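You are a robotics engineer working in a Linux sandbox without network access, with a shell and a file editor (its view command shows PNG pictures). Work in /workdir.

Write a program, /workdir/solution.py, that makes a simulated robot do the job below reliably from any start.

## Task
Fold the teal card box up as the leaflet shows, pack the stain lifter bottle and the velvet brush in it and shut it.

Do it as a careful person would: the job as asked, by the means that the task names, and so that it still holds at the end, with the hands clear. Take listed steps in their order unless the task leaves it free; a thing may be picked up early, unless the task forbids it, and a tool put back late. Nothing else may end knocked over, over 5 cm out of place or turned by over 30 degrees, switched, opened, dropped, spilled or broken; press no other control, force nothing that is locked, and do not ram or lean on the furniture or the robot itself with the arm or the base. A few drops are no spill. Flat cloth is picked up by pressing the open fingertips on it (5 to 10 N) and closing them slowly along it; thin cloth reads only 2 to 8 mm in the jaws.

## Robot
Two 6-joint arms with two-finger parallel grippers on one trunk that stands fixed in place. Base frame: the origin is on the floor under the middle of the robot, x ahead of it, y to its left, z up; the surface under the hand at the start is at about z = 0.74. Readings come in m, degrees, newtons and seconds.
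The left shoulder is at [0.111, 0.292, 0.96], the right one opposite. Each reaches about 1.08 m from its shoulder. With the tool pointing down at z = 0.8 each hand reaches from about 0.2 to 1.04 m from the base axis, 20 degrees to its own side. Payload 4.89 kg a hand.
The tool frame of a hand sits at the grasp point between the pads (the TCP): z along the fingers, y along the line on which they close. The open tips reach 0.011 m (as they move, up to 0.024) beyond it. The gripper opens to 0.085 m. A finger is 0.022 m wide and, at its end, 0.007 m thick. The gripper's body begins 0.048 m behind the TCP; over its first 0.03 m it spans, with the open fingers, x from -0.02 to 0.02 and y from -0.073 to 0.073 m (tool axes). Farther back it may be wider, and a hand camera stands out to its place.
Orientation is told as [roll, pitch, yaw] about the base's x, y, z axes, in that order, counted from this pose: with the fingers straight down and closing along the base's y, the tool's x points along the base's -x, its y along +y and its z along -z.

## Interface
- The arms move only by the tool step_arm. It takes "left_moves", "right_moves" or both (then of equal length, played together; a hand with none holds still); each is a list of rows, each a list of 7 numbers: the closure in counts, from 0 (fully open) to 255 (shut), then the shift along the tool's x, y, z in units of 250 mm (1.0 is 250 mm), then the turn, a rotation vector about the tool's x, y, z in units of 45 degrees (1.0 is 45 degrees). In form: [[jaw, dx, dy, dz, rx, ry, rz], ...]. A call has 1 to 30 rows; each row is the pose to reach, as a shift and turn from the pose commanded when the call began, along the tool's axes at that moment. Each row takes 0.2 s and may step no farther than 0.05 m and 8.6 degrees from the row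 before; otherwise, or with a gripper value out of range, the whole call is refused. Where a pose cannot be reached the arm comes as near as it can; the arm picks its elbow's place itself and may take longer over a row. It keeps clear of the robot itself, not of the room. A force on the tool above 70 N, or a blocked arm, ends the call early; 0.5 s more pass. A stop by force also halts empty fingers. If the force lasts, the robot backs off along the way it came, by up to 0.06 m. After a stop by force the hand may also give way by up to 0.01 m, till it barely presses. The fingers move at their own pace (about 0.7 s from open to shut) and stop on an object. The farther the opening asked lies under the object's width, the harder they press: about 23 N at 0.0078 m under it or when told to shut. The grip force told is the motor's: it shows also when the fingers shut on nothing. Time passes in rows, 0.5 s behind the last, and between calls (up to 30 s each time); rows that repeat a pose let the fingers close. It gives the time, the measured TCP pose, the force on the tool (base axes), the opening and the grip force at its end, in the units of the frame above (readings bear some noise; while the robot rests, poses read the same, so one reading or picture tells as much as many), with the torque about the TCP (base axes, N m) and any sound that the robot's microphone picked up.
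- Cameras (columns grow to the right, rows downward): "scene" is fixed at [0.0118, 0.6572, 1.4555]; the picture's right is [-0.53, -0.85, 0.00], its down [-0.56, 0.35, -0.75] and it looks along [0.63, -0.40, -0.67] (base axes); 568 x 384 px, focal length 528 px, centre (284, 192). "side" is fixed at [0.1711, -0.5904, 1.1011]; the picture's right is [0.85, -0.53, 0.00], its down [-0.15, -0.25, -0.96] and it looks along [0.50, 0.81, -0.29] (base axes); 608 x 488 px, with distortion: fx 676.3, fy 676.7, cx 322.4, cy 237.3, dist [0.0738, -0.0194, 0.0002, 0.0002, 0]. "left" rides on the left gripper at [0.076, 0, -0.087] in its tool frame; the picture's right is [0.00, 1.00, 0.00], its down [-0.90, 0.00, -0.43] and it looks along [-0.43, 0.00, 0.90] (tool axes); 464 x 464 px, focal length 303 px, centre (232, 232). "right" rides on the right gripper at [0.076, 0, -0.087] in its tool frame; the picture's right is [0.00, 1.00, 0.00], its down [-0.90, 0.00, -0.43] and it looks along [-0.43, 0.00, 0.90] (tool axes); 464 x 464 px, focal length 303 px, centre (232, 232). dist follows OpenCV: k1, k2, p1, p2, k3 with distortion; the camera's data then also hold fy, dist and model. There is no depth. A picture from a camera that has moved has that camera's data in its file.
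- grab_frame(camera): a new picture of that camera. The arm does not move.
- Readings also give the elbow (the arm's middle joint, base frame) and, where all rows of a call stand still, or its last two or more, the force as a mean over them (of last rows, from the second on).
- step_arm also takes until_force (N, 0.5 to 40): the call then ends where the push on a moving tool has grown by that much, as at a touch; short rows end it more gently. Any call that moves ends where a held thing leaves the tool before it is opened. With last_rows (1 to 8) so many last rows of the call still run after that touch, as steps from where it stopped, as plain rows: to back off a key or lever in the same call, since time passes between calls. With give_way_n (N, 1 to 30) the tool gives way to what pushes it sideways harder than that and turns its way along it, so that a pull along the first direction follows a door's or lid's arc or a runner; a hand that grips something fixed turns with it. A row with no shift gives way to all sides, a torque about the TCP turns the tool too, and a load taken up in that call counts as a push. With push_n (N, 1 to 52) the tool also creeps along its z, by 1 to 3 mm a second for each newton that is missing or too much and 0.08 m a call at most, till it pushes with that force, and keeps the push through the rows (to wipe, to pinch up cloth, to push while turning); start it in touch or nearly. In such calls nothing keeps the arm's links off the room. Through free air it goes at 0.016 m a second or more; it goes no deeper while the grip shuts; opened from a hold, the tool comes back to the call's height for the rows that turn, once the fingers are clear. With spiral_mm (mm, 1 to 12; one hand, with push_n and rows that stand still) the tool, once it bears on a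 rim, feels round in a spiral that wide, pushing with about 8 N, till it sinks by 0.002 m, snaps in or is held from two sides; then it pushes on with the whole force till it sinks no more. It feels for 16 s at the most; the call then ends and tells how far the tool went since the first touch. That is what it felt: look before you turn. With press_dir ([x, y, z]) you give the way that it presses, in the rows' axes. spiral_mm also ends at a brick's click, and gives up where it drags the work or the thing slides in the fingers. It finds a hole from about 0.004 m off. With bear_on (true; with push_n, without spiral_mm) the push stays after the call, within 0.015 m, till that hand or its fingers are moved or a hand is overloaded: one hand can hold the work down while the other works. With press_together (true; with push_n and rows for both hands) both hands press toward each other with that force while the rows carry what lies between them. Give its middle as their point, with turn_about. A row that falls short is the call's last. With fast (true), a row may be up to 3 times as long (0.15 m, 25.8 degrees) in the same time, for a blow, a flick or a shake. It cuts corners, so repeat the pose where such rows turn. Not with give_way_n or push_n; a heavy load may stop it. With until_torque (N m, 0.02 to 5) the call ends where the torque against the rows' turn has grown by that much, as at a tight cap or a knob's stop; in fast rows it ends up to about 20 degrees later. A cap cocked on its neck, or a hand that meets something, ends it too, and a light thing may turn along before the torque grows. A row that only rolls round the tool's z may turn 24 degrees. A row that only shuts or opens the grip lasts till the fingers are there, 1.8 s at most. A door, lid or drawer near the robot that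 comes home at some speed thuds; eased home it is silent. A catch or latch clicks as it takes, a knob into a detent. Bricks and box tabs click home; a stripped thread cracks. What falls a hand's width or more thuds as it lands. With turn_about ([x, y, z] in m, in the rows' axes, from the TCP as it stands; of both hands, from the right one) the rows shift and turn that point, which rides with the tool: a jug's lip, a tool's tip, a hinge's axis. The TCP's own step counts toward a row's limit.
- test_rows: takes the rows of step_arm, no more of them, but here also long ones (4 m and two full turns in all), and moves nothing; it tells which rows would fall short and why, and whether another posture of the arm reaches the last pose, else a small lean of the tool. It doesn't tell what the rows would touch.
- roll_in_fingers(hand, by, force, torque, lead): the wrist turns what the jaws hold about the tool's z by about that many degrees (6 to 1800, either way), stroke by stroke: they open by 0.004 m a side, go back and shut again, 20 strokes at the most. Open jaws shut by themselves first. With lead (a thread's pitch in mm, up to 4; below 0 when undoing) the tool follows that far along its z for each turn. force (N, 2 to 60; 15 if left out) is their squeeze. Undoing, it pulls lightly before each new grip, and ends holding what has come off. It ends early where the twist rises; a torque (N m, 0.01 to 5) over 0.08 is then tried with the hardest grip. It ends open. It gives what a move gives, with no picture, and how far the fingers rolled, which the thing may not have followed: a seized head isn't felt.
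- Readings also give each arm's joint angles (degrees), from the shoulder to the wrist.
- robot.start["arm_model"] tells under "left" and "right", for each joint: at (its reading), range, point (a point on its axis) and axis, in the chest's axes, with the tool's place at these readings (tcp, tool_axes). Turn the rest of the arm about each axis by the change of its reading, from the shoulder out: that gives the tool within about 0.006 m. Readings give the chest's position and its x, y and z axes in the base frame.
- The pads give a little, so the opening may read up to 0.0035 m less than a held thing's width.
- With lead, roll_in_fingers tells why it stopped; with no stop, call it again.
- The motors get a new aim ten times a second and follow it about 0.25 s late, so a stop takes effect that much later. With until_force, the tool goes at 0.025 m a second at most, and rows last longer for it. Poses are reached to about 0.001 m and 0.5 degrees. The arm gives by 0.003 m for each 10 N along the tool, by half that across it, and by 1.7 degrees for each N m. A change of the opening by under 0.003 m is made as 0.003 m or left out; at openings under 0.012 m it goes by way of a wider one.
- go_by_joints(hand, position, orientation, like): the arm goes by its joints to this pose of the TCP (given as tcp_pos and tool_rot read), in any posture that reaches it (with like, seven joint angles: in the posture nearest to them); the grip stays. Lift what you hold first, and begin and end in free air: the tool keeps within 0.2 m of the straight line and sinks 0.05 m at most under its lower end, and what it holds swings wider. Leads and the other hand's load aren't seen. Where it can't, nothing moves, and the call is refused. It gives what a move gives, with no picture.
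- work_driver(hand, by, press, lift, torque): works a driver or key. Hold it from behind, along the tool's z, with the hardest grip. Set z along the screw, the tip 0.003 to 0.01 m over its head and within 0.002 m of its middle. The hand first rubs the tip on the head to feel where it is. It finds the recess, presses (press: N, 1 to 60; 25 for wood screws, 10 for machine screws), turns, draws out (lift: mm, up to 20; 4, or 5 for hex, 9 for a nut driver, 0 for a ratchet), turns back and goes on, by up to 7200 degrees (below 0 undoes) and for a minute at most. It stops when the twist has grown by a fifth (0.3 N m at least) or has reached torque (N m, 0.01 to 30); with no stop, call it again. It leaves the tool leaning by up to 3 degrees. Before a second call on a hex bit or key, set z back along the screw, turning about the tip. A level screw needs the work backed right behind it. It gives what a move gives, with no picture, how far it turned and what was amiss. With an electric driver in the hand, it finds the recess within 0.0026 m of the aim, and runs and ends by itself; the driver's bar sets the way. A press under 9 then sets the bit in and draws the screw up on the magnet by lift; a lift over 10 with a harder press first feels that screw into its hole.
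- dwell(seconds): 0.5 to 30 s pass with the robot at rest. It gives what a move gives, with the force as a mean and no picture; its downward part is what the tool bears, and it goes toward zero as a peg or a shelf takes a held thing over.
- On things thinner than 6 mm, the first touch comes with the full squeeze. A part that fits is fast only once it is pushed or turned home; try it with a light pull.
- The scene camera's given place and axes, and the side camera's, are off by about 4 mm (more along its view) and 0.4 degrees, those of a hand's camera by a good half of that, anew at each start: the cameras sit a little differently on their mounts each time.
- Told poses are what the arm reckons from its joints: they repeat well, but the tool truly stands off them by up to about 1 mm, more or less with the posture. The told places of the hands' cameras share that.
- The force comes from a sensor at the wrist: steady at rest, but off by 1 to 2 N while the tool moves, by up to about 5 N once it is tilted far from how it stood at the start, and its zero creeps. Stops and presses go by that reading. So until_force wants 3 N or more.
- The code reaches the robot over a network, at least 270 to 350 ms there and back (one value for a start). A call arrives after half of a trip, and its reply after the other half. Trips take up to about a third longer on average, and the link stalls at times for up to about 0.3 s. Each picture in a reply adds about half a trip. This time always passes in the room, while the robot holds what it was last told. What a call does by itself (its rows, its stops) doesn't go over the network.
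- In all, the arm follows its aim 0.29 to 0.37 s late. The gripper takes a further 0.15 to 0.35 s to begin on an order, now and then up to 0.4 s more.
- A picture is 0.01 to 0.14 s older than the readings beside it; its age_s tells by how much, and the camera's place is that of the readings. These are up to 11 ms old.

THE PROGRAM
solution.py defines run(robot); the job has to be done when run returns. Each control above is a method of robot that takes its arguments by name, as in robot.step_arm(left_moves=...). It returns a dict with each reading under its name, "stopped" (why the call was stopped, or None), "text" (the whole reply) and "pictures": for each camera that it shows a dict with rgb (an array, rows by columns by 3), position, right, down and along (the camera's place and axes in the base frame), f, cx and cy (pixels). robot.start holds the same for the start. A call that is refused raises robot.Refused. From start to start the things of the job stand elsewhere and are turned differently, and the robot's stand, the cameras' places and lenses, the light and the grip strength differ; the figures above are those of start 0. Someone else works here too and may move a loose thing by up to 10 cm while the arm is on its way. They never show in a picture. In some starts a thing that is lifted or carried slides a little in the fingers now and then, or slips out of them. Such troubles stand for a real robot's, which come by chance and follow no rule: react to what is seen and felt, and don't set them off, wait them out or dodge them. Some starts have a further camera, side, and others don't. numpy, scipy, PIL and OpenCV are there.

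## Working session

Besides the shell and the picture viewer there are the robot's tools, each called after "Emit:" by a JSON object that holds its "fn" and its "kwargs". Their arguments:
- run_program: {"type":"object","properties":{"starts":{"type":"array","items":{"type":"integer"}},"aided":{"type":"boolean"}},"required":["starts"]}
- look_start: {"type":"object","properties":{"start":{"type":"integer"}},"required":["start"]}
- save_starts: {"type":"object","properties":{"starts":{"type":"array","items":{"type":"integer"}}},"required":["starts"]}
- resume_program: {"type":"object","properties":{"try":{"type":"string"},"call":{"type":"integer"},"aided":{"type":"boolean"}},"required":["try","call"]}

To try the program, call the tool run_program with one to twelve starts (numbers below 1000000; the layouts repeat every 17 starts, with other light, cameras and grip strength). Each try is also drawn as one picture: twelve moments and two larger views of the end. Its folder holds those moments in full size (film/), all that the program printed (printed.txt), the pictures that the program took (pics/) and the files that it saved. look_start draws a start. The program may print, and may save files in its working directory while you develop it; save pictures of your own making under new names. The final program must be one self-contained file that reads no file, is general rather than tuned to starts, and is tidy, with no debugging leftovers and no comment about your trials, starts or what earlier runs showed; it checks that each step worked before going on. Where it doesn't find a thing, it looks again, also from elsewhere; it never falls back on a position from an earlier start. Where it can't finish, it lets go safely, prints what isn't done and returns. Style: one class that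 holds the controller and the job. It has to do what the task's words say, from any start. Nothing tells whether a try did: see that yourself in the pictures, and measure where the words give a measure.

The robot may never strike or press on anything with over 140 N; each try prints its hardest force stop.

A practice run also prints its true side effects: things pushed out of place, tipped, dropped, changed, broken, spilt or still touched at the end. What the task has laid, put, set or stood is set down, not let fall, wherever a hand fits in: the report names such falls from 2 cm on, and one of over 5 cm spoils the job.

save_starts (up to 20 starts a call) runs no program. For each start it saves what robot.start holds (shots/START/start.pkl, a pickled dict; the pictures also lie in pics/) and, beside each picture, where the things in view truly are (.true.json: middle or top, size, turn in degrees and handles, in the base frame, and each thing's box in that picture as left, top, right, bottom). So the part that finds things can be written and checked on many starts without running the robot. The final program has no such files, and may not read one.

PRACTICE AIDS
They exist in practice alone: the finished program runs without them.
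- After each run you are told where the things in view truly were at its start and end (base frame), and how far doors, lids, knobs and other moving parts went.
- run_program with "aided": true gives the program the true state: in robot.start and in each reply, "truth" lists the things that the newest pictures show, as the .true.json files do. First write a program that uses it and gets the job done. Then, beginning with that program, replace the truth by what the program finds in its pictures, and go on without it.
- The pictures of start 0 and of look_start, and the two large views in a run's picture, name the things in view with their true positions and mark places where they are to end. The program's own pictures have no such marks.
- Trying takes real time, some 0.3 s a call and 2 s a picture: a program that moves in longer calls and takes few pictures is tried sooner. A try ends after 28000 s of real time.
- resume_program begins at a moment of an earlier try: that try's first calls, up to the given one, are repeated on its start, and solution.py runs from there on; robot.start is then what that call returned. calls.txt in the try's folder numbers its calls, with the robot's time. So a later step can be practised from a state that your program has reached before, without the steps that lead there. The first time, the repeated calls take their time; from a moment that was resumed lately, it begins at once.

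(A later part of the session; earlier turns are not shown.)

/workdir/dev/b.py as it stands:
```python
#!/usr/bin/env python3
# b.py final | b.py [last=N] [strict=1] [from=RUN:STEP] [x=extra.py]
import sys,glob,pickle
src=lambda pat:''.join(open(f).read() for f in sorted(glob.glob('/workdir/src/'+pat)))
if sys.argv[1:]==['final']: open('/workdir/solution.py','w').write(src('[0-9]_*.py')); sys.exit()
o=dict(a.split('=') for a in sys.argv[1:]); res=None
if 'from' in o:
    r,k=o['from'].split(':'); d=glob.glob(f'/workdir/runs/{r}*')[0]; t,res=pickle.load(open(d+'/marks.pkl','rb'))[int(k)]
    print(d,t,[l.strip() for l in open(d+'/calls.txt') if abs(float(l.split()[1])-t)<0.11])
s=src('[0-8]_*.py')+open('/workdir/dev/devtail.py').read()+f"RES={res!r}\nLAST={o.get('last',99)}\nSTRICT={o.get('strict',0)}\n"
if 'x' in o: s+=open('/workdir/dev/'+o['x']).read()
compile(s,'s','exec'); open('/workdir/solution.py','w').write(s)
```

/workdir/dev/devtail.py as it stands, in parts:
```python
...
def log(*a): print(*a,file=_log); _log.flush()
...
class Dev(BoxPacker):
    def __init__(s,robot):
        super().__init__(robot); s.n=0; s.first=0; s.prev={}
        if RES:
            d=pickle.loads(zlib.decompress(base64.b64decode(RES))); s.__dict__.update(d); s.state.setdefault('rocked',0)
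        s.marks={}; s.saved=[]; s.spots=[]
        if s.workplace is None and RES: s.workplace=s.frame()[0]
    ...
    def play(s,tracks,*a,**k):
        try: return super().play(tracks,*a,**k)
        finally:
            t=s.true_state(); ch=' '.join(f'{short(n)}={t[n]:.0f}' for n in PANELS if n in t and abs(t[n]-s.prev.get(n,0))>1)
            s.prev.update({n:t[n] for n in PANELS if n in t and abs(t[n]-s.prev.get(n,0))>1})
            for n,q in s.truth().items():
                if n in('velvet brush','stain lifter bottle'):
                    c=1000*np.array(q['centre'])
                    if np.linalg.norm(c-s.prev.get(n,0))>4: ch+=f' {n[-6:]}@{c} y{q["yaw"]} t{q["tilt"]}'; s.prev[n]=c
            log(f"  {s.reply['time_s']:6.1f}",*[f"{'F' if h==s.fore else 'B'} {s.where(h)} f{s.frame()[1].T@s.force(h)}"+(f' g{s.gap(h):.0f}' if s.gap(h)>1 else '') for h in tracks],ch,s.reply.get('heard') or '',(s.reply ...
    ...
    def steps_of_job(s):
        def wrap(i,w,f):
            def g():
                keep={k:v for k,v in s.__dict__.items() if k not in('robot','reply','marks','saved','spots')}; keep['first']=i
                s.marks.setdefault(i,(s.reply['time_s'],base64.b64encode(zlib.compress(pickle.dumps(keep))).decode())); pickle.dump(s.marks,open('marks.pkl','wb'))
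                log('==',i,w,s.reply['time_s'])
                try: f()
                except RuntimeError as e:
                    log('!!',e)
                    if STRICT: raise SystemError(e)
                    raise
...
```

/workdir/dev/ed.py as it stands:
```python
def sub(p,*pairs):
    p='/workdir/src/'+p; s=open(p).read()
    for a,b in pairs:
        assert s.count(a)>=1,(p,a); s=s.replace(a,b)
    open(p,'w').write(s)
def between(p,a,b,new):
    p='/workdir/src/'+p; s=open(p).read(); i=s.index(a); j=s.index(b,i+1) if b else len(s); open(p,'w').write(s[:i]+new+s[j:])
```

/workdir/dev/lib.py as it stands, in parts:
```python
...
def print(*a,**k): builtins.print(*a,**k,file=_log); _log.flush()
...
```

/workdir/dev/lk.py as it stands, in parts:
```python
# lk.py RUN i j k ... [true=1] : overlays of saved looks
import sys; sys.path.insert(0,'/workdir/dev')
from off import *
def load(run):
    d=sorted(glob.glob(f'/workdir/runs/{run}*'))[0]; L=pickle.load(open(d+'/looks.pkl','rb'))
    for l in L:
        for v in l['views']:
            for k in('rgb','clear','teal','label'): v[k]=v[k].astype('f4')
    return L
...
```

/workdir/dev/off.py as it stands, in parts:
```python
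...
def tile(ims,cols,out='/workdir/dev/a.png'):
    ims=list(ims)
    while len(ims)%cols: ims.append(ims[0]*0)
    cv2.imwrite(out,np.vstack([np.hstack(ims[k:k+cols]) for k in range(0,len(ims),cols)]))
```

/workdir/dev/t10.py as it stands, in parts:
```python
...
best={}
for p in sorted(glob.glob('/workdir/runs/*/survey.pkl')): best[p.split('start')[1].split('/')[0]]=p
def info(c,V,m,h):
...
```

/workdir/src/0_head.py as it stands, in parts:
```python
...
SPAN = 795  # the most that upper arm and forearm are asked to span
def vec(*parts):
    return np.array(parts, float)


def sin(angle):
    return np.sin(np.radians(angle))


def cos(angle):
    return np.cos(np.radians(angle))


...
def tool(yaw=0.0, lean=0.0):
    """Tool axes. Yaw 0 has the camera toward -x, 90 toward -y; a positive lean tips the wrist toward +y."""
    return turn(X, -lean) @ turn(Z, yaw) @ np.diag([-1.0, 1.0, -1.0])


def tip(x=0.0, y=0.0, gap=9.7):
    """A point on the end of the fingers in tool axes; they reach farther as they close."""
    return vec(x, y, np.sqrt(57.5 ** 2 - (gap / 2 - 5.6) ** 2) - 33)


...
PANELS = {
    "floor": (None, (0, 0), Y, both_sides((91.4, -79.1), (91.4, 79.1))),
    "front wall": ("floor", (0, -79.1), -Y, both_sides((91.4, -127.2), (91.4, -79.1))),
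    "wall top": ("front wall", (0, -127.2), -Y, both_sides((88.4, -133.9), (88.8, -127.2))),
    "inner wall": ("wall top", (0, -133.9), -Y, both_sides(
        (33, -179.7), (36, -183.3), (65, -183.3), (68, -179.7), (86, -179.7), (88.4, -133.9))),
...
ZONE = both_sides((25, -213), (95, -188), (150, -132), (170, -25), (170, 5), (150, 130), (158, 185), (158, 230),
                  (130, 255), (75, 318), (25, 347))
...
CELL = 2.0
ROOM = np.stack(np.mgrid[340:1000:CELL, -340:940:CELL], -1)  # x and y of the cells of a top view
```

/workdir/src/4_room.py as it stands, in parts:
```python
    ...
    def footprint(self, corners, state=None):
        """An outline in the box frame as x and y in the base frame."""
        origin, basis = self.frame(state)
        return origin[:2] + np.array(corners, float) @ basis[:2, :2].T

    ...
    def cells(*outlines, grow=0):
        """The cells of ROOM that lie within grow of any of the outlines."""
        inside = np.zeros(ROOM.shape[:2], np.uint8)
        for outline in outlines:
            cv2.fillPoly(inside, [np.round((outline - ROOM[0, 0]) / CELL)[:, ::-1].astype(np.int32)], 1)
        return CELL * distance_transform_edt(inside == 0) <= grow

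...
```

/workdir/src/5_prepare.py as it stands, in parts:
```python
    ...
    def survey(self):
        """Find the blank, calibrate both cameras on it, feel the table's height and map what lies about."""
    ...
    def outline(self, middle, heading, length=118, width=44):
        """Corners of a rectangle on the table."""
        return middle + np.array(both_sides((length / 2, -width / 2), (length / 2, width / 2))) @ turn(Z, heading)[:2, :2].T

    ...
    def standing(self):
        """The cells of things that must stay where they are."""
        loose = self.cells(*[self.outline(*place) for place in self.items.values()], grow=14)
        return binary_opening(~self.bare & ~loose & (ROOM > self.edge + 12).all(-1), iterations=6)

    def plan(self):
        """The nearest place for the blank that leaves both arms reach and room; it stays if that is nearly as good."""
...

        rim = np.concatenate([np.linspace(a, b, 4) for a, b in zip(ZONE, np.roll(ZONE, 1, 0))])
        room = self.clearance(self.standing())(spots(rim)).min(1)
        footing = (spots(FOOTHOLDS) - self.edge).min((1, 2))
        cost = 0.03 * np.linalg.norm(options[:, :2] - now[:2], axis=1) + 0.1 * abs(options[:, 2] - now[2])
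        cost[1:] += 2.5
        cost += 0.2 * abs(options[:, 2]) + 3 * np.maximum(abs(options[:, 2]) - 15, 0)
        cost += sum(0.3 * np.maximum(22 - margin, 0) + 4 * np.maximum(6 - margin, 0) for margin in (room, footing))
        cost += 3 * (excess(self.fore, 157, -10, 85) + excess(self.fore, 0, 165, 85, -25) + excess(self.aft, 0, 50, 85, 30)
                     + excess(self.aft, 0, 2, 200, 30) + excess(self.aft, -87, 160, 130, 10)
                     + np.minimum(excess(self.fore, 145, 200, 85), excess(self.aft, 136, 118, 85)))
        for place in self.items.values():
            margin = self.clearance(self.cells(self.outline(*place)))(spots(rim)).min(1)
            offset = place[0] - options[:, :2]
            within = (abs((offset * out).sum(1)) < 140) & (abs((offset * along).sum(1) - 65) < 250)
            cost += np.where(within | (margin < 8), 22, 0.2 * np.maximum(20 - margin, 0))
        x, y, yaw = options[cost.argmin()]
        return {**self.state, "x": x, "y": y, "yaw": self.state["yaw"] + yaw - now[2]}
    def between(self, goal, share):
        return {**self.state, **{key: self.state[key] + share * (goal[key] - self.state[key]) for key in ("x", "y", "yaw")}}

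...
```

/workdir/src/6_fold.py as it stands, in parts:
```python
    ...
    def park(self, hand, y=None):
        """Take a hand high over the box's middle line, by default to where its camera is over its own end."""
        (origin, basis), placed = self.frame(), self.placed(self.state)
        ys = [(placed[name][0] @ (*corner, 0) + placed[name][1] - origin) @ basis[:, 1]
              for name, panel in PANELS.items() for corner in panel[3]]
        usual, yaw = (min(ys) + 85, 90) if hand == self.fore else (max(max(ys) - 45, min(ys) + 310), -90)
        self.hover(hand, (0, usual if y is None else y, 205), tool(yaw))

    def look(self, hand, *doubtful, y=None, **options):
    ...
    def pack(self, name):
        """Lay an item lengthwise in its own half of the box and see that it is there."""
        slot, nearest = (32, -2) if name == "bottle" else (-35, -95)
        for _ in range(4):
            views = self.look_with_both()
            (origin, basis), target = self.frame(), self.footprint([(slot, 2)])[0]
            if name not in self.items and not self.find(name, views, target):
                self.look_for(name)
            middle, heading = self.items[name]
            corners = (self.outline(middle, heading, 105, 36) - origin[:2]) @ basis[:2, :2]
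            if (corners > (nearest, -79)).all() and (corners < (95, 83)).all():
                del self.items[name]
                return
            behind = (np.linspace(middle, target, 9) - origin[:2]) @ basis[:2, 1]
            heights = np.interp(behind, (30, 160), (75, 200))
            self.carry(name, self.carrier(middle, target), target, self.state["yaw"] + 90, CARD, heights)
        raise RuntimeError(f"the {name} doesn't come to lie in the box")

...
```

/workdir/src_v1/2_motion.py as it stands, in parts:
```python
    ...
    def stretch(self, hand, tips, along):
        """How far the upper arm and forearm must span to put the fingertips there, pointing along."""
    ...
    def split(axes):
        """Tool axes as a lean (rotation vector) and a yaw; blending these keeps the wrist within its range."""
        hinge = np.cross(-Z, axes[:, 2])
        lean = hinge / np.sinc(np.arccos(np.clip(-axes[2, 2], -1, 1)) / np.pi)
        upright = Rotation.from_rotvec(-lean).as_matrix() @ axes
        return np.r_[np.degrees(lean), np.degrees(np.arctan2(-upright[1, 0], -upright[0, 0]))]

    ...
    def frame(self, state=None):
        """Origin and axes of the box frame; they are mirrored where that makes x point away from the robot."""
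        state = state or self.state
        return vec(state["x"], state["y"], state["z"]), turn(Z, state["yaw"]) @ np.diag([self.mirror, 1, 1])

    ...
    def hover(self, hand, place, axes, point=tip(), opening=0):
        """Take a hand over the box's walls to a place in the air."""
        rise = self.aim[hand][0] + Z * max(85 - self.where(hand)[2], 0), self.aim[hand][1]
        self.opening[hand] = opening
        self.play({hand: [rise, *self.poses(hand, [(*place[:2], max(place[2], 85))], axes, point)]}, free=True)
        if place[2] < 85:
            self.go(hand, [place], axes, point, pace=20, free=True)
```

```bash
cd /workdir && cat > /tmp/e.py <<'EOF'
import sys; sys.path.insert(0,'/workdir/dev')
from ed import *
sub('5_prepare.py',('''excess(self.aft, 0, 50, 85, 30)
                     + excess(self.aft, 0, 2, 200, 30)''','''excess(self.aft, 0, -85, 15, 35)
                     + excess(self.aft, 0, 2, 200, 30)'''))
sub('6_fold.py',('''        self.hover(hand, (0, usual if y is None else y, 205), tool(yaw))
''','''        place = vec(0, usual if y is None else y, 205)
        excess = max(self.stretch(hand, origin + basis @ place, -Z) - SPAN, 0)
        self.hover(hand, place - 1.5 * excess * X, tool(yaw))
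'''),
('''            behind = (np.linspace(middle, target, 9) - origin[:2]) @ basis[:2, 1]
            heights = np.interp(behind, (30, 160), (75, 200))
''','''            behind = (np.linspace(middle, target, 15) - origin[:2]) @ basis[:2, 1]
            heights = np.interp(behind, (30, 160, 330, 410), (75, 200, 200, 75))
'''))
s=open('/workdir/dev/devtail.py').read()
s=s.replace('''        try: return super().play(tracks,*a,**k)
''','''        for h,P in tracks.items():
            for p,r in P: s.far[h]=max(s.far.get(h,(0,)),(round(float(s.stretch(h,p+r@tip(),r[:,2]))),s.reply['time_s']))
        try: return super().play(tracks,*a,**k)
''').replace("s.spots=[]","s.spots=[]; s.far={}").replace("log('==',i,w,s.reply['time_s'])","log('==',i,w,s.reply['time_s'],'before:',[s.far.get(h) for h in (s.fore,s.aft)]); s.far={}")
open('/workdir/dev/devtail.py','w').write(s)
EOF
python3 /tmp/e.py; cat > dev/t11.py <<'EOF'
import sys; sys.path.insert(0,'/workdir/dev')
from lk import *
import base64,zlib
best={}
for p in sorted(glob.glob('/workdir/runs/*/survey.pkl')): best[p.split('start')[1].split('/')[0]]=p
ims=[]
for st,p in sorted(best.items(),key=lambda a:int(a[0])):
    if sys.argv[1:] and st not in sys.argv[1:]: continue
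    M=pickle.load(open(p.replace('survey','marks'),'rb')); k=pickle.loads(zlib.decompress(base64.b64decode(M[1][1])))
    c=J(); c.__dict__.update(k); c.state.setdefault('rocked',0)
    g=c.plan(); o,b=c.frame(g)
    def S(h,x,y,z,lean=0): return int(c.stretch(h,o+b@vec(x,y,z),b@vec(0,-sin(lean),-cos(lean))))
    blank = [c.footprint(panel[3], c.between(g, share)) for panel in PANELS.values() for share in np.linspace(0, 1, 6)]
    needed = c.cells(c.footprint(ZONE, g), *blank)
    aside=[n for n,pl in c.items.items() if (needed & c.cells(c.outline(*pl), grow=2)).any()]
    print(st,vec(c.state['x'],c.state['y'],c.state['yaw']).round(),vec(g['x'],g['y'],g['yaw']).round(),'edge',c.edge,'aft',S(c.aft,0,-90,17,35),S(c.aft,0,-48,105,35),S(c.aft,0,2,200,30),S(c.aft,-87,160,130,10),'fore',S(c.fore,157,-10,85),S(c.fore,0,165,85,-25),aside)
    im=np.dstack([c.bare*90+c.standing()*200]*3).astype('u1')
    pl=lambda P,col:cv2.polylines(im,[np.int32((P-ROOM[0,0])/CELL)[:,::-1].copy()],True,col,1)
    for pn in PANELS.values(): pl(c.footprint(pn[3]),(160,160,0))
    pl(c.footprint(ZONE,g),(0,255,0))
    for n,q in c.items.items(): pl(c.outline(*q),(0,0,255))
    cv2.putText(im,st,(5,20),0,.7,(0,255,255),2); ims.append(cv2.resize(im,None,fx=.7,fy=.7,interpolation=cv2.INTER_AREA))
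tile(ims,3)
EOF
python3 dev/t11.py
```

```text
0 [650.  87.  17.] [606. 147.  -3.] edge [ 434. -194.] aft 473 472 501 395 fore 791 725 []
1 [718.  77.  15.] [666.  47.  -0.] edge [ 434. -194.] aft 569 557 573 461 fore 790 695 ['brush']
2 [725. 382. 151.] [660. 312. 180.] edge [484. -46.] aft 797 768 762 643 fore 664 517 ['brush']
3 [ 680.  272. -158.] [ 636.  322. -165.] edge [ 436. -142.] aft 797 777 779 663 fore 628 502 []
4 [ 633.  275. -175.] [ 612.  275. -180.] edge [ 434. -196.] aft 738 708 703 584 fore 623 481 []
5 [593. 324. 170.] [612. 314. 180.] edge [ 434. -144.] aft 769 738 731 613 fore 617 470 ['brush']
6 [ 658.  354. -166.] [ 678.  284. -165.] edge [484. -44.] aft 797 779 784 669 fore 673 553 []
7 [ 617.  400. -170.] [ 606.  350. -183.] edge [434. -96.] aft 792 759 749 632 fore 608 454 []
8 [681. 307. 166.] [642. 327. 180.] edge [482. -94.] aft 798 767 760 642 fore 644 496 []
11 [723. 259.  10.] [606. 169.  -9.] edge [ 434. -144.] aft 472 479 514 415 fore 793 745 []
13 [599. 385. 144.] [606. 355. 180.] edge [434. -94.] aft 797 765 757 639 fore 606 455 ['brush']
15 [ 617.  448. -175.] [ 600.  358. -183.] edge [434. -94.] aft 796 762 752 635 fore 601 446 []
```

View /workdir/dev/a.png

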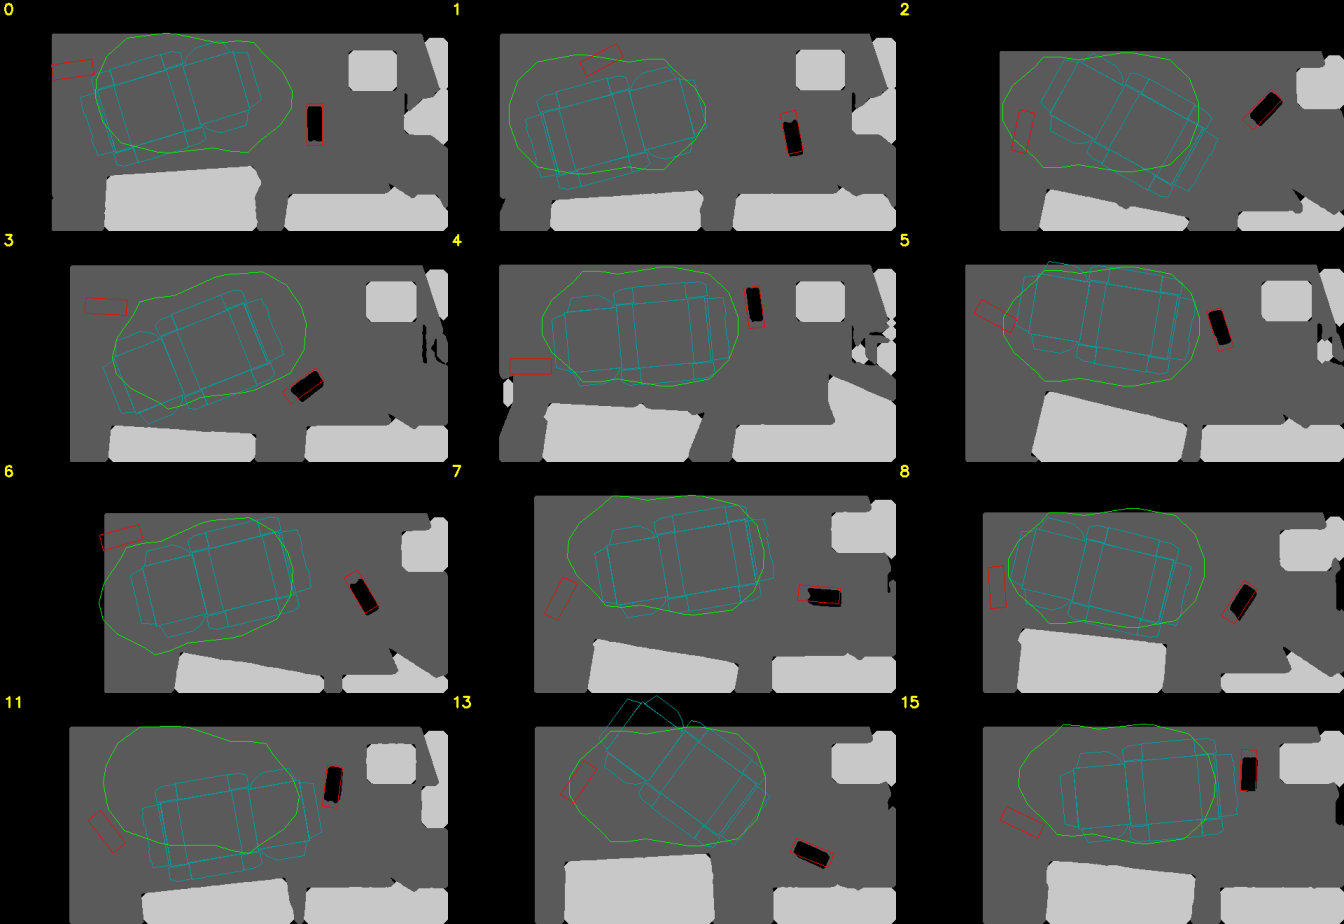

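```bash
cd /workdir && cat > dev/drift.py <<'EOF'
import sys,glob,pickle,base64,zlib,numpy as np
for d in sorted(glob.glob(f'/workdir/runs/{sys.argv[1]}*')):
    M=pickle.load(open(d+'/marks.pkl','rb'))
    S={i:pickle.loads(zlib.decompress(base64.b64decode(m[1])))['state'] for i,m in M.items()}
    if 2 not in S: continue
    a=S[2]; print(d[-8:],*[f"{i}:{s['x']-a['x']:.0f},{s['y']-a['y']:.0f},{s['yaw']-a['yaw']:.0f}" for i,s in S.items() if i>2])
EOF
python3 dev/drift.py 052; grep -A22 "== 2" runs/052_start15/log.txt | cut -c1-120 | grep -v "\]   $"
```

```text
2_start0 3:3,1,-0 4:4,1,-0 5:4,3,0 6:4,4,1 7:6,5,1 8:6,4,1 9:8,6,0 10:7,6,0 11:7,6,0 12:7,6,0
2_start1 3:3,0,-0 4:3,0,-0 5:3,2,-0 6:5,2,-0 7:6,2,0 8:7,-0,0 9:10,1,0 10:10,1,0 11:10,1,0 12:10,1,0
_start15 3:-0,1,0 4:1,1,1 5:1,-1,1
2_start5 3:1,1,-1 4:2,1,-0 5:3,-1,-1 6:5,-1,1 7:5,-1,1 8:5,-5,1 9:6,-7,1 10:8,-10,1 11:8,-9,1 12:8,-9,1
2_start6 3:1,-0,0 4:2,0,1 5:3,-2,0 6:7,-2,2 7:8,-3,3 8:10,-6,2 9:11,-7,3 10:13,-9,3 11:13,-9,3 12:13,-9,3
2_start7 3:2,1,-1 4:2,1,-1 5:3,-1,-1
2_start8 3:1,1,-0 4:2,1,-0 5:2,-1,-1 6:3,-1,-0 7:3,-1,-0 8:3,-5,-0 9:5,-5,0 10:3,-7,1 11:3,-7,1 12:2,-7,0
== 2 fold up the sides 76.7
L2 err [0.8 0.6 0.1] [[144, 144], [122, 122]]   0.2s
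L3 err [0.6 1.  0.2] [[145, 145]] ns=-1(0)  0.2s
   108.2 F [-133.5  -11.5   29.7] f[-22.3  -5.9  10.7] ns=38  
   110.8 F [-158.1  -10.8   28.5] f[ 0.6 -0.2  0.5] ns=15  
L4 err [ 0.6  0.9 -0.2] [[143, 143]] ns=30(15)  0.2s
   129.9 F [-70.9  -9.6  19.5] f[-9.2  0.1  6.7] ns=152 nfe=-48 nbe=-48  
   132.1 F [-138.2   -8.9   65.1] f[-0.5 -0.4 -0.1] ns=87 nfe=-22 nbe=-22  
L5 err [ 0.7  0.8 -0. ] [[140, 141]] ns=88(87) nbe=-12(-22)  0.2s
L6 err [ 0.5  0.6 -0.1] [[152, 156]] nbe=-12(-22) fs=0(0)  0.1s
```

```bash
cd /workdir && dev/b.py
```

```text
(no output)
```

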